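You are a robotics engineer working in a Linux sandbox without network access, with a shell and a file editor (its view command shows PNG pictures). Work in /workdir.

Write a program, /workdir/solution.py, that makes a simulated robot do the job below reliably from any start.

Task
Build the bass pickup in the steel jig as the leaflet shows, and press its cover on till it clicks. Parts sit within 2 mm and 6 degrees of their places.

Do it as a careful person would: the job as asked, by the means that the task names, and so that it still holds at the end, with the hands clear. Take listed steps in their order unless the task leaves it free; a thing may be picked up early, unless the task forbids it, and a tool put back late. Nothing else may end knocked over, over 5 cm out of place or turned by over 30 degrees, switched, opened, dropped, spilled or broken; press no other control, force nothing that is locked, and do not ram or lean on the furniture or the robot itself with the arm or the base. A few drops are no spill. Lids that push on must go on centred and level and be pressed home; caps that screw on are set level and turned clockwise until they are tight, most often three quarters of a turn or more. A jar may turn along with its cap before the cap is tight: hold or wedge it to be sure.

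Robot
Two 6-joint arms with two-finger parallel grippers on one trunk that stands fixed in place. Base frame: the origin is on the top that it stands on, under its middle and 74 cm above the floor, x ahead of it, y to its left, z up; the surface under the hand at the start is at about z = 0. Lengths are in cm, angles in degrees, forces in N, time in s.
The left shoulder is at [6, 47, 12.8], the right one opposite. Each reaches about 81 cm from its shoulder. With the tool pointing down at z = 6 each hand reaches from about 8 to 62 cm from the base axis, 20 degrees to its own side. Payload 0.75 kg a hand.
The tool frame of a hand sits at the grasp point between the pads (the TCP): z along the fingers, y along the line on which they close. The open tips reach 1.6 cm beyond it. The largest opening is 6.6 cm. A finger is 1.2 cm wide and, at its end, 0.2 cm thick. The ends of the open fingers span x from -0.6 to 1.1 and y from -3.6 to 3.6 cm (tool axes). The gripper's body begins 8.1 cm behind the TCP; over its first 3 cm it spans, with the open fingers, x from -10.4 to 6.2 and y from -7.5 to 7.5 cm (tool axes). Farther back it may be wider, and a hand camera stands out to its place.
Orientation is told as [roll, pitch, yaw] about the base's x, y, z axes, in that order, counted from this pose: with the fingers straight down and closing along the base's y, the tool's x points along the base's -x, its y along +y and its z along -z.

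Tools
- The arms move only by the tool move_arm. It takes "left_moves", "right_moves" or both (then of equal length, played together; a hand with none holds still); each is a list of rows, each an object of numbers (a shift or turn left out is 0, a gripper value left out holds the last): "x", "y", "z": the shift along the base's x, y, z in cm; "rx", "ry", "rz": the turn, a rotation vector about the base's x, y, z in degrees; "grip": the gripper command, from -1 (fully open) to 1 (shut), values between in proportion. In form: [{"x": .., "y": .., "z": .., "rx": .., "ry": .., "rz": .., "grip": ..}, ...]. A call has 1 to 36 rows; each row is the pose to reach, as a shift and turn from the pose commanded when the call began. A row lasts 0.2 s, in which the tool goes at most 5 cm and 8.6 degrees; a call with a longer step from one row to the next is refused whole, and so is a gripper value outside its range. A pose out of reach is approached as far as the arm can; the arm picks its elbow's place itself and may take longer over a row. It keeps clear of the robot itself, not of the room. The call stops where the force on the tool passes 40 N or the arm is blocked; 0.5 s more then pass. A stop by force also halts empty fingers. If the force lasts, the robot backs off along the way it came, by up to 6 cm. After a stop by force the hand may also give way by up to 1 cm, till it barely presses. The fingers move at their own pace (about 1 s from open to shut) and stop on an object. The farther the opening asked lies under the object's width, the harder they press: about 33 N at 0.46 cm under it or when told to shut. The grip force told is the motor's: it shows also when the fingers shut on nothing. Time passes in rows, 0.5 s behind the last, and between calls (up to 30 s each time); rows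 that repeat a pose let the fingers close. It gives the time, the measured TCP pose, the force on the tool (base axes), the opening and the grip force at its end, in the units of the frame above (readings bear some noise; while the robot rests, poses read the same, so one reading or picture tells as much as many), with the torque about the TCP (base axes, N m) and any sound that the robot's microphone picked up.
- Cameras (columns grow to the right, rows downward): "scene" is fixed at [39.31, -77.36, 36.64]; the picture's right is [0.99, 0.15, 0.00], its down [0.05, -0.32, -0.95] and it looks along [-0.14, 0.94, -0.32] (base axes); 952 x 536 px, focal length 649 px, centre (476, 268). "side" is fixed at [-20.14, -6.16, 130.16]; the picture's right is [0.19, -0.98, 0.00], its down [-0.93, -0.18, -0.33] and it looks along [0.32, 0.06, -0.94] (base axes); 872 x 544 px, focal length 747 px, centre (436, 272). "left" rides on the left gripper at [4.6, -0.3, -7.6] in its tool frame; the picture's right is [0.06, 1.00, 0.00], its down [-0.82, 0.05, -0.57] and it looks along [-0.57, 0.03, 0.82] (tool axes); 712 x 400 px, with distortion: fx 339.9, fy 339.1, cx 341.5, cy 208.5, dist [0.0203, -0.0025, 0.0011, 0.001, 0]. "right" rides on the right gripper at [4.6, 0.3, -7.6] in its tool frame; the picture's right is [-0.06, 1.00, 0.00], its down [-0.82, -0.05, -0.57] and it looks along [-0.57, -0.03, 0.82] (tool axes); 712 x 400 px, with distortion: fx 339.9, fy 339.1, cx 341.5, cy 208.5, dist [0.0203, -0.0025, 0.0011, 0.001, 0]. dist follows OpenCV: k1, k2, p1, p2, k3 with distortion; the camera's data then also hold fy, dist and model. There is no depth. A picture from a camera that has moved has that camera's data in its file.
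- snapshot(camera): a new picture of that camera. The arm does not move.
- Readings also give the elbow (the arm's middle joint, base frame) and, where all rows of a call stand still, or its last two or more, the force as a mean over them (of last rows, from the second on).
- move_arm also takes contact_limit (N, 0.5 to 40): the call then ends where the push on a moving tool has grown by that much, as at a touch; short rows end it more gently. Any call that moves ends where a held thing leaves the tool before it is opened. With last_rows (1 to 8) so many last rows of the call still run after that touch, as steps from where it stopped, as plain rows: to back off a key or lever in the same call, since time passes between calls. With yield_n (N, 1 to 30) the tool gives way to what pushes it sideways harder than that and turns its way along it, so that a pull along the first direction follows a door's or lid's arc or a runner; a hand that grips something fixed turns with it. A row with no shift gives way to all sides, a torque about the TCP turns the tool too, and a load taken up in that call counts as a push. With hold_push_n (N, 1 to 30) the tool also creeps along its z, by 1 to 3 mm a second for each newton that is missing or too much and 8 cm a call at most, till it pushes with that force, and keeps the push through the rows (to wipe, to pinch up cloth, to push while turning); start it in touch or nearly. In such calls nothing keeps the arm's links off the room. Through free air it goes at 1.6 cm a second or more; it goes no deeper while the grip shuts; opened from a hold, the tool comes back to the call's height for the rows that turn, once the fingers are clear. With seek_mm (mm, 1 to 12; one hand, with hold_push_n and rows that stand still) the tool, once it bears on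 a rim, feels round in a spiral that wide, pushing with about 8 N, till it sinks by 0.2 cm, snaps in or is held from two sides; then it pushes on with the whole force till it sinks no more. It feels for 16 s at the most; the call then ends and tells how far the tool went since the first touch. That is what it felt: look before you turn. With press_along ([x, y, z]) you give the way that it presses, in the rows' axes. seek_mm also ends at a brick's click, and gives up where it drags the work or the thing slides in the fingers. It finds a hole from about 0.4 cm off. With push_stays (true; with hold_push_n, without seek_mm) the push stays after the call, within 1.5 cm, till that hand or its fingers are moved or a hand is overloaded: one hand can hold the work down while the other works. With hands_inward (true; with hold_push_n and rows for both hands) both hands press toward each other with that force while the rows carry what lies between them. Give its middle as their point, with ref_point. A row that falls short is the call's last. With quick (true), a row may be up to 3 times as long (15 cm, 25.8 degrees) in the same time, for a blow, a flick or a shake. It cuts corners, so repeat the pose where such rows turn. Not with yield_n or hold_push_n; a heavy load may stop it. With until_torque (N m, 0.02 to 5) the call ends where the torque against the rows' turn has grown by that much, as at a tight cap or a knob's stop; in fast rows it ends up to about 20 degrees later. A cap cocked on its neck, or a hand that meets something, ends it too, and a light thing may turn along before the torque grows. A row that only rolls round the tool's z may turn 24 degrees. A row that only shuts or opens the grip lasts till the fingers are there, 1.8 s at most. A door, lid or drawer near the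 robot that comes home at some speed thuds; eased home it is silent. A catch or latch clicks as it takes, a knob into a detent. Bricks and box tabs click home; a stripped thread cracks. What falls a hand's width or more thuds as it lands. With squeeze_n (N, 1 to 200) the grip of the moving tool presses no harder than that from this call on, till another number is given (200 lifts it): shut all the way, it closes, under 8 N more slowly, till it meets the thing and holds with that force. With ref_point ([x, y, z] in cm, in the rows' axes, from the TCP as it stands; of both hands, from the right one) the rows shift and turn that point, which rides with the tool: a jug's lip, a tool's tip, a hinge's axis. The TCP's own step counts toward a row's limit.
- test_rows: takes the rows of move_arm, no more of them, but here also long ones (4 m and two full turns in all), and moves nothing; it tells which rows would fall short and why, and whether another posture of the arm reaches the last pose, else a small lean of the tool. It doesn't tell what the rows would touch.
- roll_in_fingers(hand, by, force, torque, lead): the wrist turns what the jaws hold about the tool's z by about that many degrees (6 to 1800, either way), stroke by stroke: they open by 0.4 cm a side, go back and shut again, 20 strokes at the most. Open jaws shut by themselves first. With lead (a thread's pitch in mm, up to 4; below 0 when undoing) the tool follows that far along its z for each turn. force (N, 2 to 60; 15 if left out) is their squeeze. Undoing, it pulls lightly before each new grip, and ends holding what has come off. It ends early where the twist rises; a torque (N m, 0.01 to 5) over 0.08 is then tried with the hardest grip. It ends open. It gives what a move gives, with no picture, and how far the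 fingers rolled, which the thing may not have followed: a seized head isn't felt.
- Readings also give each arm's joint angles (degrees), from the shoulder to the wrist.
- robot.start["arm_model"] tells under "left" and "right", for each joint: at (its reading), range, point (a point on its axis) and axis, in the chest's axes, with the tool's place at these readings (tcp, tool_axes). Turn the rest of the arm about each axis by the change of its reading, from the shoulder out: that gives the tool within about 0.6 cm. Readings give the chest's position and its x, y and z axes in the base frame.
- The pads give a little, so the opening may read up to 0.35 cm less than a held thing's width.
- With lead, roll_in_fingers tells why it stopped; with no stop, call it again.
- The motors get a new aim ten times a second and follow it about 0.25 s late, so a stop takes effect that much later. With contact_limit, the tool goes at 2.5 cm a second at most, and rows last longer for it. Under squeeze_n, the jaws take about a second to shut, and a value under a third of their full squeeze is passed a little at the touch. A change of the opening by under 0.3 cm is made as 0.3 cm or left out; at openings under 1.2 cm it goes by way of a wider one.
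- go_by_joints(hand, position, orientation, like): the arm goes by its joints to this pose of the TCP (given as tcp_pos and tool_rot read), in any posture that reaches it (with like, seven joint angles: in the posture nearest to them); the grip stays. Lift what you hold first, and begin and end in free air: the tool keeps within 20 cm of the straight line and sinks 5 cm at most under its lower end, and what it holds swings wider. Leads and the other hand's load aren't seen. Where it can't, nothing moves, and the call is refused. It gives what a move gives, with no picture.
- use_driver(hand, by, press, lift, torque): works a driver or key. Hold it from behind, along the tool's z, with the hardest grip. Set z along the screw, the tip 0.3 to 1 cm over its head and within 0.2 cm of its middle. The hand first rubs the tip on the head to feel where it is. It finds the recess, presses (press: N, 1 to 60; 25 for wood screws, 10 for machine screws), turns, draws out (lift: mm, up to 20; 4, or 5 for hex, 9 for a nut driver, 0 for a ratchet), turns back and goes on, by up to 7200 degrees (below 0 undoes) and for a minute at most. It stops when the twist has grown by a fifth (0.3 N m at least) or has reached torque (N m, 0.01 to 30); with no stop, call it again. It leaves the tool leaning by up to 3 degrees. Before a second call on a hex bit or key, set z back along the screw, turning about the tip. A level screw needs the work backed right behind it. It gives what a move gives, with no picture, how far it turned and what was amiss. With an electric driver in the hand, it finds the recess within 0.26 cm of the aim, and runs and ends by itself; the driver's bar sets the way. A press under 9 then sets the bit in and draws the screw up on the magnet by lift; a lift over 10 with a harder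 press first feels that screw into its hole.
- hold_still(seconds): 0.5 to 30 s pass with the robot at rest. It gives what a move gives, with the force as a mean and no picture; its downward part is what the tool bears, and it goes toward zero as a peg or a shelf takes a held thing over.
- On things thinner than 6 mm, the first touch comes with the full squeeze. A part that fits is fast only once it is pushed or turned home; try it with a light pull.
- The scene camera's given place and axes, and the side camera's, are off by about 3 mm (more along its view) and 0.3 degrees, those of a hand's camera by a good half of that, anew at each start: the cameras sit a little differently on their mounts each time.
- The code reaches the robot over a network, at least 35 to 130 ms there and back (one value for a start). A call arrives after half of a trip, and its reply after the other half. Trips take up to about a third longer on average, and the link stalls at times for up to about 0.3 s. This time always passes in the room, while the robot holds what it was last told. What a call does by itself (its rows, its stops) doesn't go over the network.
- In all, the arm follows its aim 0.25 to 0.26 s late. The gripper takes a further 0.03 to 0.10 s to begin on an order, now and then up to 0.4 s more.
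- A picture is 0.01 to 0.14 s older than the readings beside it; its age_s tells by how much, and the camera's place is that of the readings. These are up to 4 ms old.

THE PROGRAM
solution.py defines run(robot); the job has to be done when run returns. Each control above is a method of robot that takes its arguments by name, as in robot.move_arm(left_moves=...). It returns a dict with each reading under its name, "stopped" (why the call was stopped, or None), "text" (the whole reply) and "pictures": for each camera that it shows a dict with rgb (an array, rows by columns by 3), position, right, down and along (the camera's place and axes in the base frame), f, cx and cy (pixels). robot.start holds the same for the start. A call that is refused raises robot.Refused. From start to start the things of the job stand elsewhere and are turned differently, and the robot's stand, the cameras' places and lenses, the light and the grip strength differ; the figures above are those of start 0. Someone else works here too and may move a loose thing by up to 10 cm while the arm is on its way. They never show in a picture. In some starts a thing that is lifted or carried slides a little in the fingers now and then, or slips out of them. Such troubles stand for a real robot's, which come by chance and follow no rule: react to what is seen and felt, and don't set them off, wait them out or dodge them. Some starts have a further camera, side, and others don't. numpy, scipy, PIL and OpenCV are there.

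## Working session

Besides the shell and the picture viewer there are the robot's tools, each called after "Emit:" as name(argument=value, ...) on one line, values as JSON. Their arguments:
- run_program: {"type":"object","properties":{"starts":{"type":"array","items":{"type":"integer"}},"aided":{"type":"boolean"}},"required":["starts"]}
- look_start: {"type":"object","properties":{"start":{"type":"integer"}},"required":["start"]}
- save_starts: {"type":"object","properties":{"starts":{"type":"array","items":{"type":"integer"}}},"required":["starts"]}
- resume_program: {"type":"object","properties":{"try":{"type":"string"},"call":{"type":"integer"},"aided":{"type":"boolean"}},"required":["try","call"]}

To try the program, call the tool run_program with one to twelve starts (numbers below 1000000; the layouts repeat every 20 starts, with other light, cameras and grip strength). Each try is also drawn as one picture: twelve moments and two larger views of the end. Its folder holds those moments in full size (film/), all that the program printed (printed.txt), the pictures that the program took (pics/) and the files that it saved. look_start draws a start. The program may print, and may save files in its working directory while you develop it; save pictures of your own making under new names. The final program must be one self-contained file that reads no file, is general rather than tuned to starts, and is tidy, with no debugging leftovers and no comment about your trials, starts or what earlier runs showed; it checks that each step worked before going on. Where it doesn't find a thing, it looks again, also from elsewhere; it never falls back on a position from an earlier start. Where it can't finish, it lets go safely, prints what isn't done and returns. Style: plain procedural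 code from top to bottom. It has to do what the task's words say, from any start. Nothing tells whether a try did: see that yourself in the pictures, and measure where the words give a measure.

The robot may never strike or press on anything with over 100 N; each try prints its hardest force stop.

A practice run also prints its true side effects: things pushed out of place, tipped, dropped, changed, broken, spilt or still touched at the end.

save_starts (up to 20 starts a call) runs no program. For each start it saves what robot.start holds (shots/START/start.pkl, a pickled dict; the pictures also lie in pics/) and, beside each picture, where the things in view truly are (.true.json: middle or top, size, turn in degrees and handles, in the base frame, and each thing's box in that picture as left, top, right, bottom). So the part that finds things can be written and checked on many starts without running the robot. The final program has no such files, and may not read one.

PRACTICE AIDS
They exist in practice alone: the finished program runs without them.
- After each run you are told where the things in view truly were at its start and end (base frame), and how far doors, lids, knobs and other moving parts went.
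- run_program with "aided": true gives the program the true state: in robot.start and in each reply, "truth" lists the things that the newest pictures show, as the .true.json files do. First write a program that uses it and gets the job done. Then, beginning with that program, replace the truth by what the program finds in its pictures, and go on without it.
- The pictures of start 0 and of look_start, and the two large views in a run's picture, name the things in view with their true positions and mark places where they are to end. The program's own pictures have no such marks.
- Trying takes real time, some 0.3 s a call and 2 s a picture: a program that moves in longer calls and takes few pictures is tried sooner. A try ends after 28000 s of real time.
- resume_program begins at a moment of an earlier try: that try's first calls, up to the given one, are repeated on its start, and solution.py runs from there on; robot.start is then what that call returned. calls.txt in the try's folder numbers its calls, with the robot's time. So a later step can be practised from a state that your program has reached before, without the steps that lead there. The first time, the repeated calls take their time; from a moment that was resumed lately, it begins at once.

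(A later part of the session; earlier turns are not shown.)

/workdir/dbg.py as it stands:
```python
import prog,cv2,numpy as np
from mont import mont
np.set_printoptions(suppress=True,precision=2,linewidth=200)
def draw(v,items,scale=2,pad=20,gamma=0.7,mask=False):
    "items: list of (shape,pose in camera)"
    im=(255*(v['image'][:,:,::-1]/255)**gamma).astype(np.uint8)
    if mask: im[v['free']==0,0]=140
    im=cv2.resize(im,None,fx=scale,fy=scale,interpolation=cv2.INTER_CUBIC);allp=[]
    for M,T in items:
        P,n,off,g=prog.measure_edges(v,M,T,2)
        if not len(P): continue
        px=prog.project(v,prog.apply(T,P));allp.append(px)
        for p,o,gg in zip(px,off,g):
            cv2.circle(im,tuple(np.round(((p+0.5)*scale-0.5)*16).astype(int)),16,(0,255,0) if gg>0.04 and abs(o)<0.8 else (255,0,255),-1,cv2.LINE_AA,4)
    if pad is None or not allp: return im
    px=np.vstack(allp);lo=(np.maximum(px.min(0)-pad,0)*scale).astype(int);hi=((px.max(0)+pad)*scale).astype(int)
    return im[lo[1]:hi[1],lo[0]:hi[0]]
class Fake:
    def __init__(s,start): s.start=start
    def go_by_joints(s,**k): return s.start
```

```bash
cd /workdir && cat parts/p5*.py parts/p6*.py
```

```text
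# ---------------------------------------------------------------- planning

GRIP_DEPTH = {"plate": 0.45, "bar": 0.42, "coil": 0.4, "pole": 0.55, "lying pole": 0.72, "cover": 0.9}
GRIP_SPOTS = {"plate": {-4.0: 0, 4.0: 0.5}, "bar": {0.0: 0}, "coil": {-1.0: 0, 0.5: 0.2, -2.5: 0.5, 2.5: 0.9},
              "pole": {0.0: 0}, "lying pole": {0.0: 0, -0.3: 0.2, 0.3: 0.2, -0.55: 0.5, 0.55: 0.5}, "cover": {-3.2: 0, -1.0: 1.0, 1.0: 1.2, 3.2: 1.2}}
GAP_TO_TAKE, GAP_TO_LET_GO = 1.1, 0.5
STANDING_PITCH = 36
POCKET_FLOOR = 1.75


def seat_of(kind, number):
    """Where a part belongs, in the jig's frame, given how the base plate was seen to sit."""
    x, y, z = {"plate": (0, 0, 0), "bar": (0, ROWS[number % 2], FLOOR), "coil": (0, ROWS[number % 2], LEDGE),
               "pole": (HOLES[number % 4], ROWS[number // 4], LEDGE), "cover": (0, 0, 0.25)}[kind]
    return state["offset"] @ shift(x, y, POCKET_FLOOR + z)


def gripper_points(opening):
    """Points on the fingers, and on the rest of the gripper, in the tool frame."""
    up, across, outer, side = grid([0, 0.4, 0.8, 1.3, 2, 3, 4.5], [0, 0.5, 1], [0, 1], [1, -1])
    fingers = np.c_[(1 - across) * (TIP_BACK[0] - 0.42 * up) + across * (TIP_FRONT[0] + 0.2 * up),
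                    side * (opening / 2 + outer * (0.22 + 0.42 * up)), 1.6 - up]
    corners = ((2.9, opening / 2 + 3.2, -4), (-2.5, opening / 2 + 3.2, -4), (3, 7.5, -8.1), (-4.3, 7.5, -8.1),
               (-7, 5, -8.6), (-10.5, 4, -9.1), (-11.4, 4, -11.8), (5.3, 2.5, -7.4), (6.2, 2.5, -8.7))
    return fingers, np.array([(x, y, z) for x, half, z in corners for y in np.linspace(-half, half, int(half) + 1)])


def obstacles(skip=None):
    """Everything on the table but one thing, as poses with boxes."""
    boxes = [(pose, block(0, 0, *half - 0.25, -1, BOARD)) for pose, half in state["boards"]]
    if "jig" in state:
        boxes.append((jig_pose(), block(0, 0, 7.2, 4.5, -1, 2)))
    posed = [(thing["kind"], thing["pose"]) for thing in state["things"] if thing is not skip]
    for kind, pose in posed + [(kind, jig_pose() @ seat_of(kind, number)) for kind, number in state["built"]]:
        boxes += [(pose, box) for box in MODELS[kind]["blocks"]]
    return boxes


def before_leaflet(points):
    return (state["leaflet"][0] + LEAFLET_LEAN * points[..., 2] - points[..., 0]) / np.hypot(1, LEAFLET_LEAN)


def room_at(points, skip=None, reach=2):
    """How far points are from the things on the table, as far as that is within reach."""
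    beside = np.maximum(state["leaflet"][1] - points[..., 1], points[..., 1] - state["leaflet"][2])
    room = np.minimum(np.maximum(before_leaflet(points), beside) - 0.5, np.hypot(points[..., 0], points[..., 1]) - 5.5)
    low, high = points.reshape(-1, 3).min(0), points.reshape(-1, 3).max(0)
    for pose, box in obstacles(skip):
        corners = apply(pose, block_corners(np.array(box)))
        if np.all(corners.min(0) < high + reach) and np.all(corners.max(0) > low - reach):
            local = apply(invert(pose), points)
            room = np.minimum(room, np.maximum(box[:3] - local, local - box[3:]).max(-1))
    return room


def room_around(tools, opening, skip=None):
    """How much free room the gripper has at each of some poses."""
    fingers, rest = gripper_points(opening)
    points = apply(tools, np.vstack([fingers, rest]))
    room = np.minimum(points[..., 2], room_at(points, skip))
    return np.minimum(room[..., :len(fingers)].min(-1), room[..., len(fingers):].min(-1) - 0.7)


def posture_cost(hand, tools):
    """Grows as the joints near their limits at a pose or just above it, and is endless beyond them."""
    cost = 0
    for lift in (0, 2.5):
        q = joints_for(hand, shift(z=lift) @ tools)
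        room = np.minimum(q - JOINT_LOW, JOINT_HIGH - q) / [2.5, 8, 28, 20, 8, 10]
        cost = cost + np.where(room.min(-1) > 0, (np.clip(1 - room, 0, 1) ** 2).sum(-1), np.inf)
    return cost


def crowding_cost(room):
    return np.where(room > 0.06, np.clip(1 - room / 0.7, 0, 1) ** 2 * 2, np.inf)


def spins(kind):
    return np.arange(0, 360, 15 if kind == "pole" else 180)


def grasp_pose(kind, spin, spot, pitch, roll):
    """The tool's pose in the frame of the part that it pinches."""
    height = SIZE[kind][2] - GRIP_DEPTH[kind] + 0.35 * abs(np.sin(np.radians(pitch)))
    return turn(2, spin) @ shift(spot, 0, height) @ turn(0, roll) @ turn(1, pitch) @ TOOL_DOWN @ shift(*-PINCH)


def plan_placing(hand, kind, grasp, seat):
    """The cost of the best way to bring a held part to its seat, and the turn of the part about the seat for it."""
    spin, lean = grid(spins(kind), [0] if kind == "pole" else [0, 2.5, 5])
    level = shift(*-seat[:3, 3]) @ seat
    turns = invert(level) @ turn(1, lean) @ level @ turn(2, spin)
    tools = seat @ turns @ grasp
    room = room_around(shift(z=0.7) @ tools, SIZE[kind][1] + GAP_TO_LET_GO)
    cost = posture_cost(hand, tools) + 0.3 * crowding_cost(room) + (lean / 3.5) ** 2
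    if kind == "pole":
        cost += 0.4 * (tools[:, :3, 1] @ seat[:3, 0]) ** 2
    return cost.min(), turns[cost.argmin()]


def plan_grasp(thing, seat, keep=None):
    """The best hand, grasp and opening for taking a thing to its seat. A kept plan is left only for a much better one."""
    kind, plans = thing["kind"], []
    spots, pitches = GRIP_SPOTS[kind], np.arange(-32, 33, 8)
    if kind == "lying pole":
        pitches = np.array([-24, -12, 0, 12, 24, STANDING_PITCH])
    spin, spot, pitch, roll = grid(spins(kind), list(spots), pitches, [0] if "pole" in kind else [0, -5, 5, -10, 10])
    grasps = grasp_pose(kind, spin, spot, pitch, roll)
    tools = thing["pose"] @ grasps
    cost = np.array([spots[at] for at in spot]) + ((pitch - (8 if kind == "pole" else 2)) / 26) ** 2 + (roll / 6) ** 2
    if kind == "lying pole":
        cost = np.where(pitch == STANDING_PITCH, np.where(spot == 0, -1.5, np.inf), cost)
    openings = np.minimum(SIZE[kind][1] + np.array([GAP_TO_TAKE, 0.6, 0]), WIDEST)
    wide, narrow, shut = (room_around(tools, opening, thing) for opening in openings)
    crowding = np.array([crowding_cost(np.minimum(wide, shut)), crowding_cost(np.minimum(narrow, shut)) + 1.5])
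    for hand in SIDE:
        total = cost + crowding.min(0) + posture_cost(hand, tools)
        for at, angle in zip(*grid(list(spots), pitches)):
            chosen = (spot == at) & (pitch == angle)
            if kind != "lying pole" and np.isfinite(total[chosen]).any():
                total[chosen] += plan_placing(hand, kind, grasp_pose(kind, 0, at, angle, 0), seat)[0]
        total += 0.4 * (hand != state.get("working", hand)) + 0.5 * (tools[:, 1, 3] * SIDE[hand] < -20)
        if keep and keep[0] == hand:
            total -= 0.8 * np.exp(-(np.linalg.norm(to_twist(invert(keep[1]) @ tools)[:, 3:], axis=1) / 0.25) ** 2)
        best = total.argmin()
        plans.append((total[best], hand, grasps[best], openings[crowding[:, best].argmin()]))
    cost, *plan = min(plans, key=lambda plan: plan[0])
    if not np.isfinite(cost):
        raise Trouble("neither hand can take the %s where it lies" % kind)
    return plan


def clear_place(hand, kind, grasps):
    """The best pose on the bare table for a part that is to be held there in each of some ways."""
    x, y, yaw = grid(np.arange(9, 50, 2.0), np.arange(-40, 44, 2.0), np.arange(0, 360, 30))
    poses, here = shift(x, y) @ turn(2, yaw), tool_now(hand)
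    room = room_at(poses[:, :3, 3], reach=99) - SIZE[kind][0] / 2
    cost = (np.where(on_table(x, y) & (room > 1.2) & (y * SIDE[hand] > -18), np.clip(1 - room / 4, 0, 1), np.inf)
            + np.hypot(x - here[0, 3], y - here[1, 3]) / 30 + sum(posture_cost(hand, poses @ grasp) for grasp in grasps))
    best = np.argsort(cost)[:1500]
    cost = cost[best] + sum(crowding_cost(room_around(shift(z=0.3) @ poses[best] @ grasp, SIZE[kind][1] + GAP_TO_TAKE) - 0.3)
                            for grasp in grasps)
    if not np.isfinite(cost.min()):
        raise Trouble("there is no room to put the %s down" % kind)
    return poses[best[cost.argmin()]]


def raised(tools, points):
    """The poses lifted until the gripper and its load pass over the table's things and clear of the leaflet."""
    tops = [apply(pose, block_corners(np.array(box)))[:, 2].max() for pose, box in obstacles()]
    points = apply(tools, points)
    lift = np.maximum(max(tops + [3.4]) + 1 - points[..., 2],
                      (1.2 - before_leaflet(points)) * np.hypot(1, LEAFLET_LEAN) / LEAFLET_LEAN)
    return shift(z=np.clip(lift.max(-1), 0, 22)) @ tools


def within_limits(q):
    return np.clip(q, JOINT_LOW, JOINT_HIGH)


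def travel(hand, goal, opening=None, load=None):
    """Lifts the tool, takes it across by its joints and lowers it to a pose."""
    points = np.vstack(gripper_points(max(opening or 0, read_opening(hand))) + (() if load is None else (load,)))
    start = tool_now(hand)
    ends = within_limits(joints_for(hand, raised(np.array([start, goal]), points)))
    length = np.linalg.norm(to_twist(invert(start) @ goal)[:3])
    count = int(max(length / 3.8, abs(ends[1] - ends[0]).max() / 6)) + 2
    across = raised(tool_pose(hand, np.linspace(*ends, count + 1)), points)
    rise, sink = ([shift(*(high - low)[:3, 3] * share) @ low for share in (0.15, 0.5, 0.85) if high[2, 3] > low[2, 3] + 0.5]
                  for low, high in ((start, across[0]), (goal, across[-1])))
    follow(hand, within_limits(joints_for(hand, np.array(rise + list(across) + sink[::-1] + [goal]))), opening, learn=0.3)


def viewpoint(x, y, z, pitch, yaw=0):
    return shift(x, y, z) @ turn(2, yaw) @ turn(1, pitch) @ TOOL_DOWN


def park(hand):
    travel(hand, viewpoint(20, 41 * SIDE[hand], 22, 20))


def take_turn(hand):
    """Makes room for one hand by parking the other."""
    if state.get("working", hand) != hand:
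        park(state["working"])
    state["working"] = hand


# ---------------------------------------------------------------- looking around

LANES = {"left": (36, 23, 10), "right": (-30, -18, -6)}


def sweep(hand, rows, aside=0):
    """Takes pictures of one side of the table from some rows of viewpoints."""
    take_turn(hand)
    views, lanes = [], LANES[hand]
    for x in rows:
        for y in lanes:
            travel(hand, viewpoint(x, y + aside * SIDE[hand], 20, 30 if x < 20 else 25), WIDEST)
            views.append(look(hand))
        lanes = lanes[::-1]
    return views


def study_jig(hand):
    """Looks at the jig from several sides, which tells the errors of this arm."""
    take_turn(hand)
    views = []
    pitch, back, aside = grid([-20, -5, 10, 25], [-2, 0, 2], [-4, 0, 4])
    for yaw, height, liked in ((0, 13, 25), (90, 9, 10), (130, 12, -5), (-90, 9, -5), (-45, 11, 10)):
        tools = shift(*state["jig"][:2]) @ turn(2, yaw * SIDE[hand]) @ viewpoint(back + 2 - 0.14 * pitch, aside, height, pitch)
        cost = (posture_cost(hand, tools) + ((pitch - liked) / 25) ** 2 + (back / 4) ** 2 + (aside / 5) ** 2
                + np.where(room_around(tools, WIDEST) > 2.5, 0, np.inf))
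        if np.isfinite(cost.min()):
            travel(hand, tools[cost.argmin()], WIDEST)
            views.append(look(hand))
            sight_jig(views[-1])
    if len(arms[hand]["jig sightings"]) < 2 or not arms[hand]["finger sightings"]:
        raise Trouble("the %s camera cannot make out the jig and its own fingers" % hand)


def survey():
    """Finds the jig, calibrates both arms on it and maps the table."""
    for hand in SIDE:
        first = make_view(hand, state["robot"].start["pictures"][hand], read_opening(hand))
        park(hand)
        sight_fingers([first, look(hand)])
    views = []
    for aside in (0, -6):
        for hand in SIDE:
            views += sweep(hand, (14 - aside, 30), aside)
            sight_fingers(views[-6:])
            for view in views[-6:]:
                sight_jig(view)
        if "jig" in state:
            break
    else:
        raise Trouble("the jig is nowhere to be seen")
    map_table(views)
    for hand in ("right", "left"):
        take_turn(hand)
        if state["leaflet"][0] > 44:
            views += sweep(hand, (min(state["leaflet"][0] - 8, 46),))
        study_jig(hand)
    map_table(views)
    notice(views)


def look_at(x, y, height):
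    """Looks down on a place from as nearly over it as a hand gets."""
    pitch, yaw, back, aside = grid([25, 10, -5], [0, -35, 35], [0, -4, -8, 4], [0, -4, 4])
    tools = shift(x + back, y + aside) @ turn(2, yaw) @ viewpoint(-0.45 * (25 - pitch) - 2, 0, height, pitch)
    cost = (((25 - pitch) / 25) ** 2 + (yaw / 70) ** 2 + (back / 5) ** 2 + (aside / 5) ** 2
            + np.where(room_around(tools, WIDEST) > 2, 0, np.inf))
    costs = {hand: cost + posture_cost(hand, tools) + 1.5 * (hand != state["working"])
             + np.where(tools[:, 1, 3] * SIDE[hand] > -22, 0, np.inf) for hand in SIDE}
    hand = min(costs, key=lambda hand: costs[hand].min())
    if not np.isfinite(costs[hand].min()):
        return []
    take_turn(hand)
    travel(hand, tools[costs[hand].argmin()], WIDEST)
    return [look(hand)]


def look_about(point):
    """Looks for things that have come to lie near a place."""
    notice([view for aside in (-6, 6) for view in look_at(point[0], point[1] + aside, 16)])


def search(kind, attempt):
    """Looks over the table again, from new places, until another part of this kind shows."""
    def count():
        return sum(kind in thing["kind"] for thing in state["things"])

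    known, side = count(), -1 if kind in ("pole", "cover") else 1
    rows = np.arange(12 + 4 * (attempt % 3), min(state["leaflet"][0] + 3, 56), 12)
    for lane in (1, 2, 3, 0, -1, -2, -3):
        for x in rows:
            notice(look_at(x, state["jig"][1] + side * (11 * lane + 4 * (attempt % 3 - 1)), 15))
            if count() > known:
                return
        rows = rows[::-1]
```

```bash
cd /workdir && cat parts/p7*.py
```

```text
# ---------------------------------------------------------------- taking and putting down

def outline(kind, pose):
    return apply(pose, block_corners(np.array(block(0, 0, SIZE[kind][0] / 2, SIZE[kind][1] / 2, 0, SIZE[kind][2]))))


def holds(hand, kind):
    return -0.45 < read_opening(hand) - SIZE[kind][1] < 0.3


def turned_about(pose, pivot, axis, angles):
    return pose @ shift(*pivot) @ turn(axis, np.array(angles)) @ shift(*-np.array(pivot))


def see_again(view, thing):
    """Refits a loose thing in a close view. Returns how far it is from where it was taken to be."""
    kind, camera, before = thing["kind"], camera_pose(view), middle_of(thing)
    top = (0, 0, 0.475 if kind == "lying pole" else SIZE[kind][2])
    poses = turned_about(invert(camera) @ thing["pose"], top, 0, (0, -15, 15, -30, 30) if kind == "coil" else (0,))
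    lean = thing.get("lean", {"bar": 0.02, "pole": 0.02, "lying pole": 0.02}.get(kind, 0.1))
    match = locate(view, MODELS[kind], poses, [0.5, 0.5, 0.35, lean, lean, 0.01 if kind == "pole" else 0.08],
                   int(300 / poses[0][2, 3]), 2 * len(poses), top)
    if match["share"] < 0.55 or match["count"] < 0.3 * len(MODELS[kind]["edges"]):
        return np.inf
    update(thing, camera @ match["pose"], spread_of(view, kind, match))
    return np.linalg.norm(middle_of(thing) - before)


def rest_on_level(thing):
    """A pole's height is hard to see, but it rests either on the table or on a board."""
    height, spread = thing["pose"][2, 3], thing["spread"]
    if "pole" in thing["kind"] and height < BOARD + 0.6:
        gain = spread[:3, 2] / (spread[2, 2] + 0.1 ** 2)
        thing["pose"] = thing["pose"] @ shift(*gain * ((BOARD if height > BOARD / 2 else 0) - height))


def approach(thing, seat):
    """Goes to a thing and looks at it from closer and closer. Returns the hand, grasp and opening for it."""
    kept, sure = None, False
    for _ in range(7):
        hand, grasp, opening = plan_grasp(thing, seat, kept)
        tool = thing["pose"] @ grasp
        near = kept and kept[0] == hand and np.linalg.norm(to_twist(invert(kept[1]) @ tool) * [1, 1, 1, 5, 5, 5]) < 2.5
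        if near and sure:
            return hand, grasp, opening
        if near:
            glide(hand, thing["pose"] @ shift(z=1.8) @ grasp, max(opening, 3.4))
        else:
            take_turn(hand)
            travel(hand, shift(z=6) @ tool, WIDEST)
        view = look(hand)
        change = see_again(view, thing)
        if change > 2:
            break
        if near:
            rest_on_level(thing)
        else:
            notice([view], skip=thing)
        kept, sure = (hand, tool), near and change < 0.4
    forget(thing)
    look_about(middle_of(thing))
    raise Trouble("the %s is not where it was" % thing["kind"])


def pick_up(thing, seat):
    """Takes a thing. What is held is noted as the hand, the kind of part and the tool's pose in its frame."""
    kind = thing["kind"]
    hand, grasp, opening = approach(thing, seat)
    set_opening(hand, opening, 2)
    glide(hand, thing["pose"] @ shift(z=0.7) @ grasp)
    glide(hand, thing["pose"] @ grasp, pace=0.5)
    settle(hand, thing["pose"] @ grasp, PINCH, 0.09, 0.1, 3)
    reached = invert(thing["pose"]) @ tool_now(hand)
    reached = reached @ shift(y=(invert(reached) @ grasp)[1, 3])
    forget(thing)
    state["held"] = hand, kind, turn(2, np.degrees(np.arctan2(grasp[0, 1], grasp[1, 1]))) @ reached
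    set_opening(hand, 0)
    if not holds(hand, kind):
        raise Trouble("the fingers missed the %s" % kind)


def let_go(gap):
    hand, kind, _ = state.pop("held")
    set_opening(hand, min(max(SIZE[kind][1], read_opening(hand)) + gap, WIDEST))
    glide(hand, shift(z=3.5) @ tool_now(hand))


def put_down(*later_grasps):
    """Sets what is held on a clear patch of the table."""
    hand, kind, grasp = state["held"]
    place = clear_place(hand, kind, (grasp, *later_grasps))
    travel(hand, shift(z=1.2) @ place @ grasp, load=outline(kind, invert(grasp)))
    glide(hand, shift(z=-0.05) @ place @ grasp, pace=0.35)
    settle(hand, place @ grasp, invert(grasp)[:3, 3], 0.3, 0.12, 2)
    if not holds(hand, kind):
        raise Trouble("the %s slipped out of the fingers" % kind)
    let_go(0.8)
    state["things"].append({"kind": kind, "pose": place, "spread": np.diag([0.4, 0.4, 0.1, 0.02, 0.02, 0.1]) ** 2, "merit": 1})


def stand_up():
    """Stands a pole that was taken lying. If the hand could not lean far enough for that, lays it where it can."""
    hand, kind, grasp = state["held"]
    if tilt(grasp @ TOOL_DOWN) > STANDING_PITCH - 6:
        state["held"] = hand, "pole", shift(z=0.9) @ turn(1, -90) @ shift(z=-0.475) @ grasp
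        put_down()
    else:
        put_down(grasp_pose(kind, 0, 0, STANDING_PITCH, 0))


def choose(kind, seat):
    """The surest loose part of this kind that a hand can take. Looks over the table again while there is none."""
    for attempt in range(4):
        if attempt:
            state["things"] = [thing for thing in state["things"] if kind not in thing["kind"] or "lean" in thing]
            search(kind, attempt)
        known = [thing for thing in state["things"] if kind in thing["kind"]]
        for thing in sorted(known, key=lambda thing: (thing["kind"] != kind, -thing["merit"])):
            try:
                plan_grasp(thing, seat)
                return thing
            except Trouble as trouble:
                print(trouble)
                for other in state["things"]:
                    if kind not in other["kind"] and np.linalg.norm(middle_of(other) - middle_of(thing)) < 6:
                        forget(other)
    return None


def free_hand():
    """After some trouble: puts down what is still held, or looks for what was lost."""
    if "held" in state:
        hand, kind, _ = state["held"]
        if holds(hand, kind):
            put_down()
        else:
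            place = tool_now(hand)[:3, 3]
            let_go(GAP_TO_TAKE)
            look_about(place)


# ---------------------------------------------------------------- building

ENTRY = {"plate": 0.25, "bar": 0.38, "coil": 0.75, "pole": 1.3, "cover": 2.1}
ORDER = ("plate", "bar", "coil", "pole", "cover")


def moved_model(shape, pose):
    edges = shape["edges"]
    corners = [apply(pose, block_corners(box)) for box in shape["blocks"]]
    return model([np.c_[apply(pose, edges[:, :3]), edges[:, 3:6] @ pose[:3, :3].T, edges[:, 6:]]],
                 [[*points.min(0), *points.max(0)] for points in corners])


def work_model(jig=True, parts=True):
    """The edges of the jig, of the parts built into it, or of both."""
    shapes = [MODELS["jig"]] + [moved_model(MODELS[kind], seat_of(kind, number)) for kind, number in state["built"]]
    edges = np.vstack([shape["edges"] for shape in shapes[0 if jig else 1:None if parts else 1]])
    return model([edges[edges[:, 2] > 1.95]], np.vstack([shape["blocks"] for shape in shapes]))


def see_work(view, kind, pose):
    """The work's pose in the camera's frame, leaving out a part whose pose there is given."""
    view, expected = without(view, [outline(kind, pose)], 5), invert(camera_pose(view)) @ jig_pose()
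    match = track(view, work_model(), [expected], [0.2, 0.2, 0.1, 0.006, 0.006, 0.01], 14)
    if match["share"] < 0.35 or match["count"] < 15:
        raise Trouble("the work in the jig cannot be made out")
    if state["built"]:
        close = fit(view, work_model(jig=False), match["pose"], [0.05, 0.05, 0.02, 0.002, 0.002, 0.008], reaches=(3, 2, 2))
        if close["count"] > 20 and close["share"] > 0.5:
            return close["pose"]
    return match["pose"]


def see_held(view):
    """Measures anew how the held part sits in the fingers."""
    hand, kind, grasp = state["held"]
    pinch, mount = apply(grasp, [PINCH])[0], camera_mount(hand)
    if kind == "pole":
        shape, pitches, doubt = HELD_POLE, (0, -10, 10, -20, 20, -32, 32), [0.2, 0.03, 0.12, 0.02, 0.06, 0.005]
    else:
        shape, pitches, doubt = MODELS[kind], (0, -7, 7, -14, 14), [0.25, 0.05, 0.15, 0.05, 0.06, 0.03]
    match = track(view, shape, turned_about(invert(grasp @ mount), pinch, 1, pitches), doubt, 20, pinch)
    if match["share"] < 0.5:
        raise Trouble("the %s cannot be made out in the fingers" % kind)
    state["held"] = hand, kind, invert(mount @ match["pose"])


def pole_has_shifted(view):
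    hand, _, grasp = state["held"]
    expected, top = invert(grasp @ camera_mount(hand)), (0, 0, 1.8)
    match = fit(view, POLE_TOP, expected, [0.1, 0.03, 0.03, 0.01, 0.01, 0.005], top, (4, 3, 2))
    return match["share"] < 0.4 or np.linalg.norm(apply(match["pose"], [top]) - apply(expected, [top])) > 0.1


def take_aim(seat, measure, wary=False):
    """Looks at the held part and its seat. Returns the work's pose and the part's miss, sideways and upward."""
    hand, kind, _ = state["held"]
    view = look(hand)
    if not holds(hand, kind):
        raise Trouble("the %s slipped out of the fingers" % kind)
    if measure:
        see_held(view)
    part = invert(state["held"][2] @ camera_mount(hand))
    work = see_work(view, kind, part)
    miss = to_twist(invert(work @ seat) @ part)
    sideways = np.hypot(*miss[:2]) + abs(miss[5]) * max(SIZE[kind][0] - 1, 0) / 2
    return camera_pose(view) @ work, np.inf if wary and pole_has_shifted(view) else sideways, miss[2]


def release_height(seat):
    """How far over its seat the held part is when the opening fingers just have room."""
    _, kind, grasp = state["held"]
    lifts = np.arange(0, 1.1, 0.04)
    free = room_around(shift(z=lifts) @ jig_pose() @ seat @ grasp, SIZE[kind][1] + GAP_TO_LET_GO) > 0.1
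    if not free.any() or lifts[np.argmax(free)] > ENTRY[kind] + 0.15:
        raise Trouble("the %s is held so that the fingers have no room" % kind)
    return lifts[np.argmax(free)]


def first_stop(seat):
    """The tool's pose for a first look: over the seat or, for a pole, with the jig's bright steel behind it."""
    hand, kind, grasp = state["held"]
    part = shift(z=ENTRY[kind] + 1.2) @ seat
    if kind == "pole":
        middle, eye = part[:3, 3] + [0, 0, 0.9], (part @ grasp @ camera_mount(hand))[:3, 3]
        behind = eye + (middle - eye) * (eye[2] - 2) / (eye[2] - middle[2])
        aside = shift(y=np.sign(seat[1, 3]) * 3.5 - behind[1]) @ part
        if reachable(joints_for(hand, jig_pose() @ aside @ grasp)):
            part = aside
    return jig_pose() @ part @ grasp


def insert(seat):
    """Lines the held part up by what the camera shows, lowers it into its seat and lets go."""
    hand, kind, grasp = state["held"]
    entry, measure = ENTRY[kind], kind != "pole"
    seat = seat @ plan_placing(hand, kind, grasp, jig_pose() @ seat)[1]
    travel(hand, first_stop(seat), load=outline(kind, invert(grasp)))
    for attempt in range(6):
        work, sideways, height = take_aim(seat, True)
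        lift, wary = release_height(seat), kind == "pole" and attempt < 3
        for step in range(5):
            if sideways == np.inf or (sideways < 0.05 + 0.01 * step and height < entry + 0.4):
                break
            grasp = state["held"][2]
            hover = shift(z=entry + 0.2) @ work @ seat @ grasp
            if sideways > 0.3 or abs(height - entry - 0.2) > 0.3:
                glide(hand, hover, pace=0.6)
            settle(hand, hover, invert(grasp)[:3, 3], upright=0.12, tries=5)
            work, sideways, height = take_aim(seat, measure, wary)
        if sideways < 0.12:
            glide(hand, shift(z=max(lift, entry - 0.55)) @ work @ seat @ state["held"][2], pace=0.3)
            work, sideways, height = take_aim(seat, measure, wary)
            if (height < entry - 0.27 and sideways < 0.22) or \
                    (lift > entry - 0.45 and height < entry + 0.1 and sideways < 0.09 + 0.01 * attempt):
                if height > lift + 0.2 and height < entry - 0.27:
                    glide(hand, shift(z=lift - height) @ tool_now(hand), pace=0.35)
                let_go(GAP_TO_LET_GO)
                return
        glide(hand, shift(z=max(entry + 0.7 - height, 0.3)) @ tool_now(hand), pace=0.6)
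        if kind == "pole":
            glide(hand, first_stop(seat))
    raise Trouble("the %s does not go into its seat" % kind)


def see_seated(view, kind, seat):
    """The pose of a part at or near its seat, in the seat's frame, or None if it does not show there."""
    work = see_work(view, kind, invert(camera_pose(view)) @ jig_pose() @ seat)
    top = (0, 0, SIZE[kind][2])
    shape = model([MODELS[kind]["edges"]], np.vstack([MODELS[kind]["blocks"], moved_model(work_model(), invert(seat))["blocks"]]))
    if kind == "pole":
        match = fit(view, shape, work @ seat, [0.02, 0.02, 0.3, 0.01, 0.01, 0.01], top, (3, 2, 2))
        if match["share"] < 0.6:
            poses = work @ seat @ shift(z=np.array([0.6, 1.2]))
            match = locate(view, shape, poses, [0.5, 0.5, 0.3, 0.15, 0.15, 0.01], 30, 4, top)
    else:
        match = track(view, shape, [work @ seat], [0.3, 0.3, 0.3, 0.06, 0.06, 0.06], 20, top)
    return invert(work @ seat) @ match["pose"] if match["share"] > 0.55 else None


def sits_well(kind, error):
    """Whether every end of a part is close to where it belongs."""
    ends = np.array([[x * SIZE[kind][0] / 2, y * SIZE[kind][1] / 2, SIZE[kind][2]] for x, y in ((1, 0), (-1, 0), (0, 1), (0, -1))])
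    miss = apply(error, ends) - ends
    return abs(miss[:, :2]).max() < 0.2 and miss[:, 2].max() < {"cover": 0.6, "pole": 0.3}.get(kind, 0.2)


def measure_offset(view):
    """Measures how the built parts sit in the play of the jig's pocket."""
    jig = track(view, work_model(parts=False), [invert(camera_pose(view)) @ jig_pose()], [0.2, 0.2, 0.1, 0.006, 0.006, 0.01], 14)
    parts = fit(view, work_model(jig=False), jig["pose"], [0.1, 0.1, 0.01, 0.001, 0.001, 0.02], reaches=(4, 3, 2, 2))
    if min(jig["share"], parts["share"]) > 0.55:
        change = invert(jig["pose"]) @ parts["pose"]
        state["offset"] = shift(*change[:2, 3]) @ turn(2, heading(change)) @ state["offset"]


def inspect(kind, number):
    """Checks the part that was just let go. One that sits badly is listed as a loose thing again."""
    hand, seat = state["working"], seat_of(kind, number)
    set_opening(hand, WIDEST)
    view = look(hand)
    error = see_seated(view, kind, seat)
    if error is None:
        look_about(jig_pose()[:3, 3])
        raise Trouble("the %s is not in its seat" % kind)
    if not sits_well(kind, error):
        state["things"].append({"kind": kind, "pose": jig_pose() @ seat @ error, "merit": 2, "lean": 0.1,
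                                "spread": np.diag([0.2, 0.2, 0.2, 0.1, 0.1, 0.05]) ** 2})
        raise Trouble("the %s sits badly" % kind)
    if kind == "plate":
        state["offset"] = shift(*error[:2, 3]) @ turn(2, heading(error))
    state["built"].append((kind, number))
    measure_offset(view)


def fit_part(kind, number):
    """Takes a loose part of this kind and puts it in its seat. Returns whether that worked."""
    for _ in range(12):
        seat = seat_of(kind, number)
        try:
            free_hand()
            thing = choose(kind, jig_pose() @ seat)
            if thing is None:
                return False
            pick_up(thing, jig_pose() @ seat)
            if thing["kind"] == "lying pole":
                stand_up()
            else:
                insert(seat)
                inspect(kind, number)
                return True
        except Trouble as trouble:
            print(trouble)
    return False


def press_cover():
    """Presses on the middle of the cover with the shut fingertips. Returns whether it clicked."""
    seat = seat_of("cover", 0)
    spin, pitch = grid([0, 180, 90, 270], [0, -8, 8, -16, 16, -24, 24])
    presses = shift(z=SIZE["cover"][2]) @ turn(2, spin) @ turn(1, pitch) @ TOOL_DOWN @ shift(*-PINCH)
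    tools = jig_pose() @ seat @ presses
    cost = (pitch / 12) ** 2 + 0.5 * (spin % 180 > 0) + crowding_cost(room_around(shift(z=1) @ tools, 0))
    costs = {hand: cost + posture_cost(hand, tools) + 0.4 * (hand != state["working"]) for hand in SIDE}
    hand = min(costs, key=lambda hand: costs[hand].min())
    best = costs[hand].argmin()
    take_turn(hand)
    for force in (14, 22, 30):
        travel(hand, shift(z=3) @ tools[best], WIDEST)
        view = look(hand)
        cover = track(view, MODELS["cover"], [invert(camera_pose(view)) @ jig_pose() @ seat], [0.3, 0.3, 0.3, 0.03, 0.03, 0.03], 20)
        set_opening(hand, 0)
        glide(hand, shift(z=0.1) @ camera_pose(view) @ cover["pose"] @ presses[best], pace=0.6)
        state["reply"] = state["robot"].move_arm(**{hand + "_moves": [{"z": 0}] * 20}, hold_push_n=force)
        clicked = "click" in state["reply"]["text"].lower()
        back_off(hand)
        if clicked:
            return True
    return False


def run(robot):
    wake(robot)
    steps = [(kind, number) for kind in ORDER for number in range(NEEDED[kind])]
    try:
        survey()
        if all(fit_part(kind, number) for kind, number in steps) and press_cover():
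            print("The pickup is built and its cover has clicked home.")
        else:
            print("Not done:", ", ".join("%s %d" % (kind, number + 1) for kind, number in steps[len(state["built"]):]) or "the click")
        free_hand()
    except Trouble as trouble:
        print("Not done:", trouble)
    park(state["working"])
```

```bash
cd /workdir && cat harness.py lg.py ev.py ed.py build.py; ls; ls runs* -d 2>/dev/null
```

```text
"dev only: logs what prog does"
import sys,time,pickle,copy,traceback,builtins;sys.path.insert(0,'/workdir')
import numpy as np,prog
np.set_printoptions(suppress=True,precision=2,linewidth=200)
LOG=[];CALLS=[0];LINES=[];TRUTH=[[]]
NAME={'plate':'base plate','bar':'ferrite bar','coil':'wound coil','pole':'pole piece','lying pole':'pole piece','cover':'pickup cover'}
def say(*a):
    l='%4.0f #%d v%d '%(prog.state['reply']['time'],CALLS[0],len(LOG)-1)+' '.join(str(x) for x in a)
    open('log.txt','a').write(l+'\n')
def snap_state(): return copy.deepcopy(({k:v for k,v in prog.state.items() if k not in('robot','reply')},prog.arms))
def wrap(name,after=None,before=None):
    if not hasattr(prog,name): return
    f=getattr(prog,name)
    def g(*a,**k):
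        if before: before(*a,**k)
        try: r=f(*a,**k)
        except prog.Trouble as e:
            if not getattr(e,'said',0): say('TROUBLE in',name,e);e.said=1
            raise
        if after: after(r,*a,**k)
        return r
    setattr(prog,name,g)
class Proxy:
    def __init__(s,r): s.r=r;s.start=r.start;s.Refused=r.Refused
    def __getattr__(s,n):
        f=getattr(s.r,n)
        def g(**k):
            CALLS[0]+=1;r=f(**k)
            if n=='snapshot':
                h=k['camera'];p=dict(r['pictures'][h]);import cv2
                p['png']=cv2.imencode('.png',p.pop('rgb'),[cv2.IMWRITE_PNG_COMPRESSION,1])[1];TRUTH[0]=r.get('truth') or []
                LOG.append(dict(hand=h,pic=p,opening=prog.read_opening(h) if h in prog.SIDE else 0,state=snap_state(),fits=[],truth=r.get('truth'),call=CALLS[0],by=sys._getframe(2).f_code.co_name))
            elif 'hold_push_n' in k: say('PUSH',k['hold_push_n'],list(r),r['text'].replace('\n',' / '))
            elif r.get('stopped') or any(w in r['text'].lower() for w in('click','thud','sound','heard')):
                say('REPLY',n,r.get('stopped'),[l for l in r['text'].split('\n') if any(w in l.lower() for w in('click','thud','sound','heard'))])
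            return r
        return g
def tw(T):
    t=prog.to_twist(T);return 'mm %s deg %s'%(np.round(t[:3]*10,1),np.round(np.degrees(t[3:]),1))
def tr(kind,pose):
    T=TRUTH[0]['things'] if isinstance(TRUTH[0],dict) else TRUTH[0]
    m=prog.apply(pose,[[0,0,0.9 if kind=='plate' else prog.SIZE[kind][2]/2]])[0]
    T=[t for t in T if t.get('name')==NAME[kind]]
    if not T: return ''
    t=min(T,key=lambda t:np.linalg.norm(m-t['centre']));return '| est-true %s tilt %.0f/%s'%(np.round(m-t['centre'],1),prog.tilt(pose),t.get('tilt'))
def setup():
    best={};P=prog;S=prog.state
    def mer(r,m): best.setdefault('l',[]).append((r,m['share'],m['count']))
    wrap('merit',mer)
    def b():
        m=max(best.get('l',[(0,0,0)]));return 'sh %.2f/%d'%m[1:]
    def clr(*a,**k): best.clear()
    def keep(tag,shape,pose): LOG[-1]['fits'].append((tag,shape,pose))
    N={}
    def work(r,v,*a): keep('work',P.work_model(),r);N['work']='work %s %s'%(np.round((P.invert(P.jig_pose())@P.camera_pose(v)@r)[:3,3]*10,1),b())
    wrap('see_work',work,clr)
    def h0(v): clr();N['g']=S['held'][2]
    def held(r,v):
        h,k,g=S['held'];keep('held',P.HELD_POLE if k=='pole' else P.MODELS[k],P.invert(g@P.camera_mount(h)))
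        say('   held',tw(N['g']@P.invert(g)),b(),'pinch',P.apply(g,[P.PINCH])[0],'w',v['opening'])
    wrap('see_held',held,h0)
    wrap('take_aim',lambda r,*a:say('  aim side %.2f h %.2f'%r[1:],N['work'],tr(S['held'][1],P.tool_now(S['held'][0])@P.invert(S['held'][2])),'F',S['reply'][S['held'][0]+'_force']))
    wrap('see_again',lambda r,v,t:(keep('again',t['kind'],P.invert(P.camera_pose(v))@t['pose']),say('  again %.2f'%r,t['kind'],P.middle_of(t),b(),tr(t['kind'],t['pose']))),clr)
    wrap('settle',lambda r,*a,**k:say('   settle mm',np.round(r[:3]*10,1),np.round(np.degrees(r[3:]),1)))
    wrap('pick_up',lambda r,t,*a:say(' picked',S['held'][0],'w',P.read_opening(S['held'][0]),'pinch',P.apply(S['held'][2],[P.PINCH])[0],'axis',S['held'][2][:3,2],'q',P.read_joints(S['held'][0]).round(0)))
    wrap('release_height',lambda r,*a:say('   lift %.2f'%r))
    wrap('clear_place',lambda r,h,k,g:say(' place',k,r[:2,3],round(P.heading(r))))
    wrap('see_seated',lambda r,v,k,s:(r is not None and keep('insp',k,LOG[-1]['fits'][-1][2]@s@r),say(' seated',k,None if r is None else tw(r),b(),tr(k,P.jig_pose()@s@(np.eye(4) if r is None else r)))))
    wrap('measure_offset',lambda r,v:say(' offset',tw(S['offset'])))
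    def check(k='press',n=0):
        say('PART',k,n);pickle.dump(snap_state(),open('ck_%d.pkl'%CALLS[0],'wb'))
    wrap('fit_part',None,check);wrap('press_cover',lambda r:say('clicked',r),check)
    def things(): return ' '.join('%s%s%.2f'%(t['kind'][:2],np.round(P.middle_of(t),1),t['merit']) for t in S['things'])
    wrap('survey',lambda r:say('survey jig',S['jig'],'leaflet',np.round(S['leaflet'],1),[(p[:2,3],round(P.heading(p)),h) for p,h in S['boards']],[len(P.arms[h]['jig sightings']) for h in P.SIDE],things()))
    wrap('look_about',lambda r,p:say(' looked about',p,things()))
    wrap('search',lambda r,*a:say(' searched',a,things()))
    for n in ('insert','glide','travel','send','plan_grasp','approach','inspect','put_down'): wrap(n)
def go(robot,body=None):
    setup();t=time.time()
    try: (body or prog.run)(Proxy(robot))
    except Exception: print(traceback.format_exc()[-900:])
    pickle.dump(LOG,open('log.pkl','wb'))
    print('end t',prog.state['reply']['time'],'real',round(time.time()-t),'built',len(prog.state['built']))
import sys;sys.path.insert(0,'/workdir')
import pickle,glob,cv2,numpy as np,prog
from dbg import *
def getlog(run,s): return pickle.load(open(glob.glob(f'/workdir/runs/{int(run):03d}_start{s}')[0]+'/log.pkl','rb'))
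def restore(e):
    import copy
    st,ar=copy.deepcopy(e['state']);prog.state.clear();prog.state.update(st);prog.arms.clear();prog.arms.update(ar)
def view(e,keepstate=False):
    if not keepstate: restore(e)
    return prog.make_view(e['hand'],dict(e['pic'],rgb=cv2.imdecode(e['pic']['png'],1)),e['opening'])
def shp(s): return prog.MODELS[s] if isinstance(s,str) else s
if __name__=='__main__':
    # lg.py RUN START SCALE[:x0:y0:x1:y1] k...
    L=getlog(sys.argv[1],sys.argv[2]);ks=[int(k) for k in sys.argv[4:]];a=sys.argv[3].split(':');sc=float(a[0])
    x0,y0,x1,y1=[int(int(v)*sc) for v in (a[1:] or (0,0,712,400))]
    ims=[draw(view(L[k]),[(shp(f[1]),f[2]) for f in L[k]['fits']],scale=sc,pad=None)[y0:y1,x0:x1] for k in ks]
    mont(ims,max(1,int(1600/(x1-x0))),'/workdir/tmp/v.png',1,ks)
"dev: iterate over logged free-hand views with truth"
from lg import *
P=prog;np.set_printoptions(suppress=True,precision=2,linewidth=200)
def things(e):
    T=e['truth'];return (T['things'] if isinstance(T,dict) else T) or []
def views(sets=((22,0,999),(22,10,999),(22,3,80),(22,9,310)),by=('sweep','look_at','approach'),step=1):
    for run,s,top in sets:
        L=getlog(run,s);st=next(x for x in L if x['by']=='approach');k0=next(i for i,x in enumerate(L) if x is st)
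        for k,e in list(enumerate(L))[:top:step]:
            if e['by'] not in by or not e['truth']: continue
            if k<k0: restore(st);v=view(e,True)
            else: v=view(e)
            yield '%d/%d/%d'%(run,s,k),e,v
def sub(p,old,new):
    p=find(p);s=open(p).read();assert s.count(old)==1,(old,s.count(old));open(p,'w').write(s.replace(old,new))
def between(p,a,b,new):
    p=find(p);s=open(p).read();i=s.index(a);j=s.index(b,i) if b else len(s);open(p,'w').write(s[:i]+new+s[j:])
def find(n):
    import glob;return glob.glob(f'/workdir/parts/p{n}_*.py')[0]
import glob
open('/workdir/prog.py','w').write(''.join(open(f).read() for f in sorted(glob.glob('/workdir/parts/p*.py'))).rstrip()+'\n')
__pycache__
ba.py
build.py
dbg.py
dev.py
ed.py
ev.py
exp1.py
harness.py
kin.py
kin0.py
lg.py
models.py
mont.py
mot.py
parts
parts_old
pics
plot.py
prog.py
runs
shots
solution.py
start0
sv.py
t1.py
t10.py
t11.py
t12.py
t13.py
t14.py
t15.py
t16.py
t17.py
t18.py
t19.py
t2.py
t20.py
t21.py
t22.py
t3.py
t4.py
t5.py
t6.py
t7.py
t8.py
t9.py
tmp
vis.py
runs
```

View /workdir/start0/pics/000_scene.png

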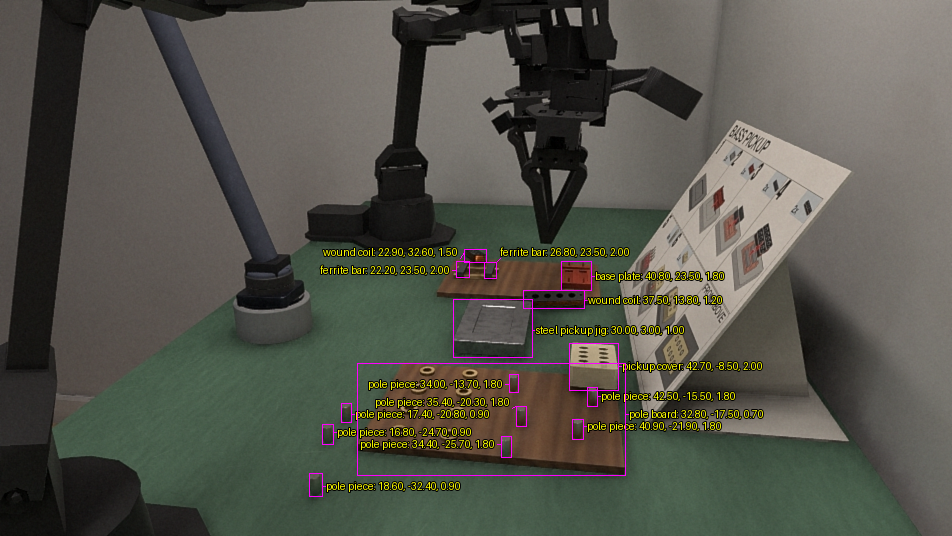

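```bash
cd /workdir && cat t17.py t20.py dbg.py; ls runs | tail -30; du -sh runs; df -h . | tail -1
```

```text
from lg import *
import pickle
P=prog;np.set_printoptions(suppress=True,precision=2,linewidth=200)
JIG={0:(30,3),9:(25,-2),10:(35,8)}
rows=[];tiles=[]
for run,s in ((22,0),(22,9),(22,10),(21,9),(21,0)):
    L=getlog(run,s)
    for k,e in enumerate(L):
        f={t[0]:t for t in e['fits']}
        if 'work' not in f or e['by']!='inspect' or len(e['state'][0]['built'])<5 or len(e['state'][0]['built'])>12: continue
        v=view(e);S=P.state;work=f['work'][2]
        T=e['truth'];T=T['things'] if isinstance(T,dict) else T
        if not T: continue
        poles=np.array([t['centre'] for t in T if t['name']=='pole piece']).reshape(-1,3)
        g=v['image'].mean(2)
        for n in range(8):
            seat=P.seat_of('pole',n);tp=(P.shift(*JIG[s])@P.turn(2,90)@seat@[0,0,.9,1])[:3]
            occ=len(poles) and np.linalg.norm(poles-tp,axis=1).min()<0.3
            def samp(pts):
                px=P.project(v,P.apply(work@seat,pts));fr=P.is_free(v,px)
                if fr.mean()<0.7: return None
                return cv2.remap(g,px[fr][None].astype(np.float32),None,cv2.INTER_LINEAR)[0]
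            disc=samp(np.vstack([P.edge_circle(0,0,1.8,r,12)[:,:3] for r in (0.12,0.28)]))
            face=samp(P.edge_circle(0,0,1.3,0.85,24)[:,:3])
            if disc is None or face is None: continue
            m=P.fit(v,P.MODELS['pole'],work@seat,[0.02,0.02,0.1,0.005,0.005,0.005],(0,0,1.8),(3,2,2))
            c=P.project(v,P.apply(work@seat,[[0,0,1.8]]))[0]
            rows.append((run,s,k,n,occ,n==len(S['built'])-5,np.percentile(disc,30)/np.median(face),np.median(disc)/np.median(face),m['share'],c[0],c[1]))
R=np.array(rows,float);pickle.dump(R,open('tmp/holes.pkl','wb'))
for name,sel in (('empty',R[:,4]==0),('filled new',(R[:,4]==1)&(R[:,5]==1)),('filled old',(R[:,4]==1)&(R[:,5]==0))):
    print(name,sel.sum())
    for j in (6,7,8): print('  ',np.percentile(R[sel,j],[0,5,25,50,75,95,100]))
print(R[(R[:,4]==1)&(R[:,6]<1.35)]);print(R[(R[:,4]==0)&(R[:,6]>1.05)])
from ev import *
from prog import *
rows=[];tags=[]
for tag,e,v in views():
    to_camera=invert(camera_pose(v));T=[t for t in things(e) if t['name']=='pole piece']
    c=colours(v);logs=np.log(cv2.GaussianBlur(v["image"],(0,0),1.0)+6)
    tone=np.dstack([logs[...,0]-logs[...,1],logs[...,2]-logs[...,1],logs[...,1]]);red,blue,light=np.moveaxis(tone-arms[v['hand']]['table tone'],-1,0)
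    mask=cv2.morphologyEx((c['steel']*v['free']).astype(np.uint8),cv2.MORPH_OPEN,np.ones((3,3)))
    _,lab,stats,middles=cv2.connectedComponentsWithStats(mask)
    for i,(area,middle) in enumerate(zip(stats[:,4],middles)):
        if not i or area>4000: continue
        p=on_plane(v,middle,1.3)[0];z=(to_camera@[*p,1])[2];scale=340/max(z,3)
        if scale<7 or not .12<area/scale**2<3 or not on_table(*p[:2]) or np.hypot(*(p[:2]-state['jig'][:2]))<8: continue
        yy,xx=np.nonzero(lab==i);pts=on_plane(v,np.c_[xx,yy],1.3)[:,:2];w=np.sqrt(np.linalg.eigvalsh(np.cov(pts.T)))
        cls=-1
        for t in T:
            top=np.array(t['centre'])+[0,0,.9 if t['tilt']<45 else .3];px=project(v,apply(to_camera,[top]))[0]
            if np.linalg.norm(px-middle)<1.0*scale: cls=int(t['tilt']>45)
        st=to_camera@shift(*on_plane(v,middle,ground(on_plane(v,middle,2.25)[0])+1.8)[0])@shift(z=-1.8)
        ly=to_camera@shift(*on_plane(v,middle,ground(on_plane(v,middle,1.25)[0])+.8)[0])@shift(z=-.8)
        m=locate(v,MODELS['pole'],[st],[1,1,.35,.02,.02,.01],int(.7*scale),2)
        m2=locate(v,MODELS["lying pole"],ly@turn(2,np.arange(0,180,15)),[1,1,0.3,0.01,0.02,0.2],int(0.5*scale),3,(0,0,0.475))
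        g=v['image'].mean(2)[yy,xx]
        rows.append((cls,z,w[0],w[1],w[1]/w[0],m['share'],m['count'],m2['share'],m2['count'],np.percentile(g,90)/np.median(g)));tags.append((tag,middle))
R=np.array(rows);pickle.dump((R,tags),open('tmp/blobs.pkl','wb'))
for cls in (0,1,-1):
    S=R[R[:,0]==cls];print(cls,len(S))
    for j,n in enumerate('z w0 w1 ratio sh cnt sh2 cnt2 shine'.split()): print('  ',n,np.percentile(S[:,j+1],[0,2,5,25,50,75,95,98,100]))
import prog,cv2,numpy as np
from mont import mont
np.set_printoptions(suppress=True,precision=2,linewidth=200)
def draw(v,items,scale=2,pad=20,gamma=0.7,mask=False):
    "items: list of (shape,pose in camera)"
    im=(255*(v['image'][:,:,::-1]/255)**gamma).astype(np.uint8)
    if mask: im[v['free']==0,0]=140
    im=cv2.resize(im,None,fx=scale,fy=scale,interpolation=cv2.INTER_CUBIC);allp=[]
    for M,T in items:
        P,n,off,g=prog.measure_edges(v,M,T,2)
        if not len(P): continue
        px=prog.project(v,prog.apply(T,P));allp.append(px)
        for p,o,gg in zip(px,off,g):
            cv2.circle(im,tuple(np.round(((p+0.5)*scale-0.5)*16).astype(int)),16,(0,255,0) if gg>0.04 and abs(o)<0.8 else (255,0,255),-1,cv2.LINE_AA,4)
    if pad is None or not allp: return im
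    px=np.vstack(allp);lo=(np.maximum(px.min(0)-pad,0)*scale).astype(int);hi=((px.max(0)+pad)*scale).astype(int)
    return im[lo[1]:hi[1],lo[0]:hi[0]]
class Fake:
    def __init__(s,start): s.start=start
    def go_by_joints(s,**k): return s.start
008_start16
009_start6
010_start0
011_start0
012_start0
013_start0
014_start0
015_start0
016_start0
017_start0
018_start0
019_start0
020_start10
020_start13
020_start14
020_start3
020_start6
020_start8
021_start0
021_start9
022_start0
022_start10
022_start3
022_start9
023_start9
024_start0
024_start10
024_start5
024_start9
025_start0
1.9G	runs
/dev/vda        252G  3.5G   78G   5% /
```

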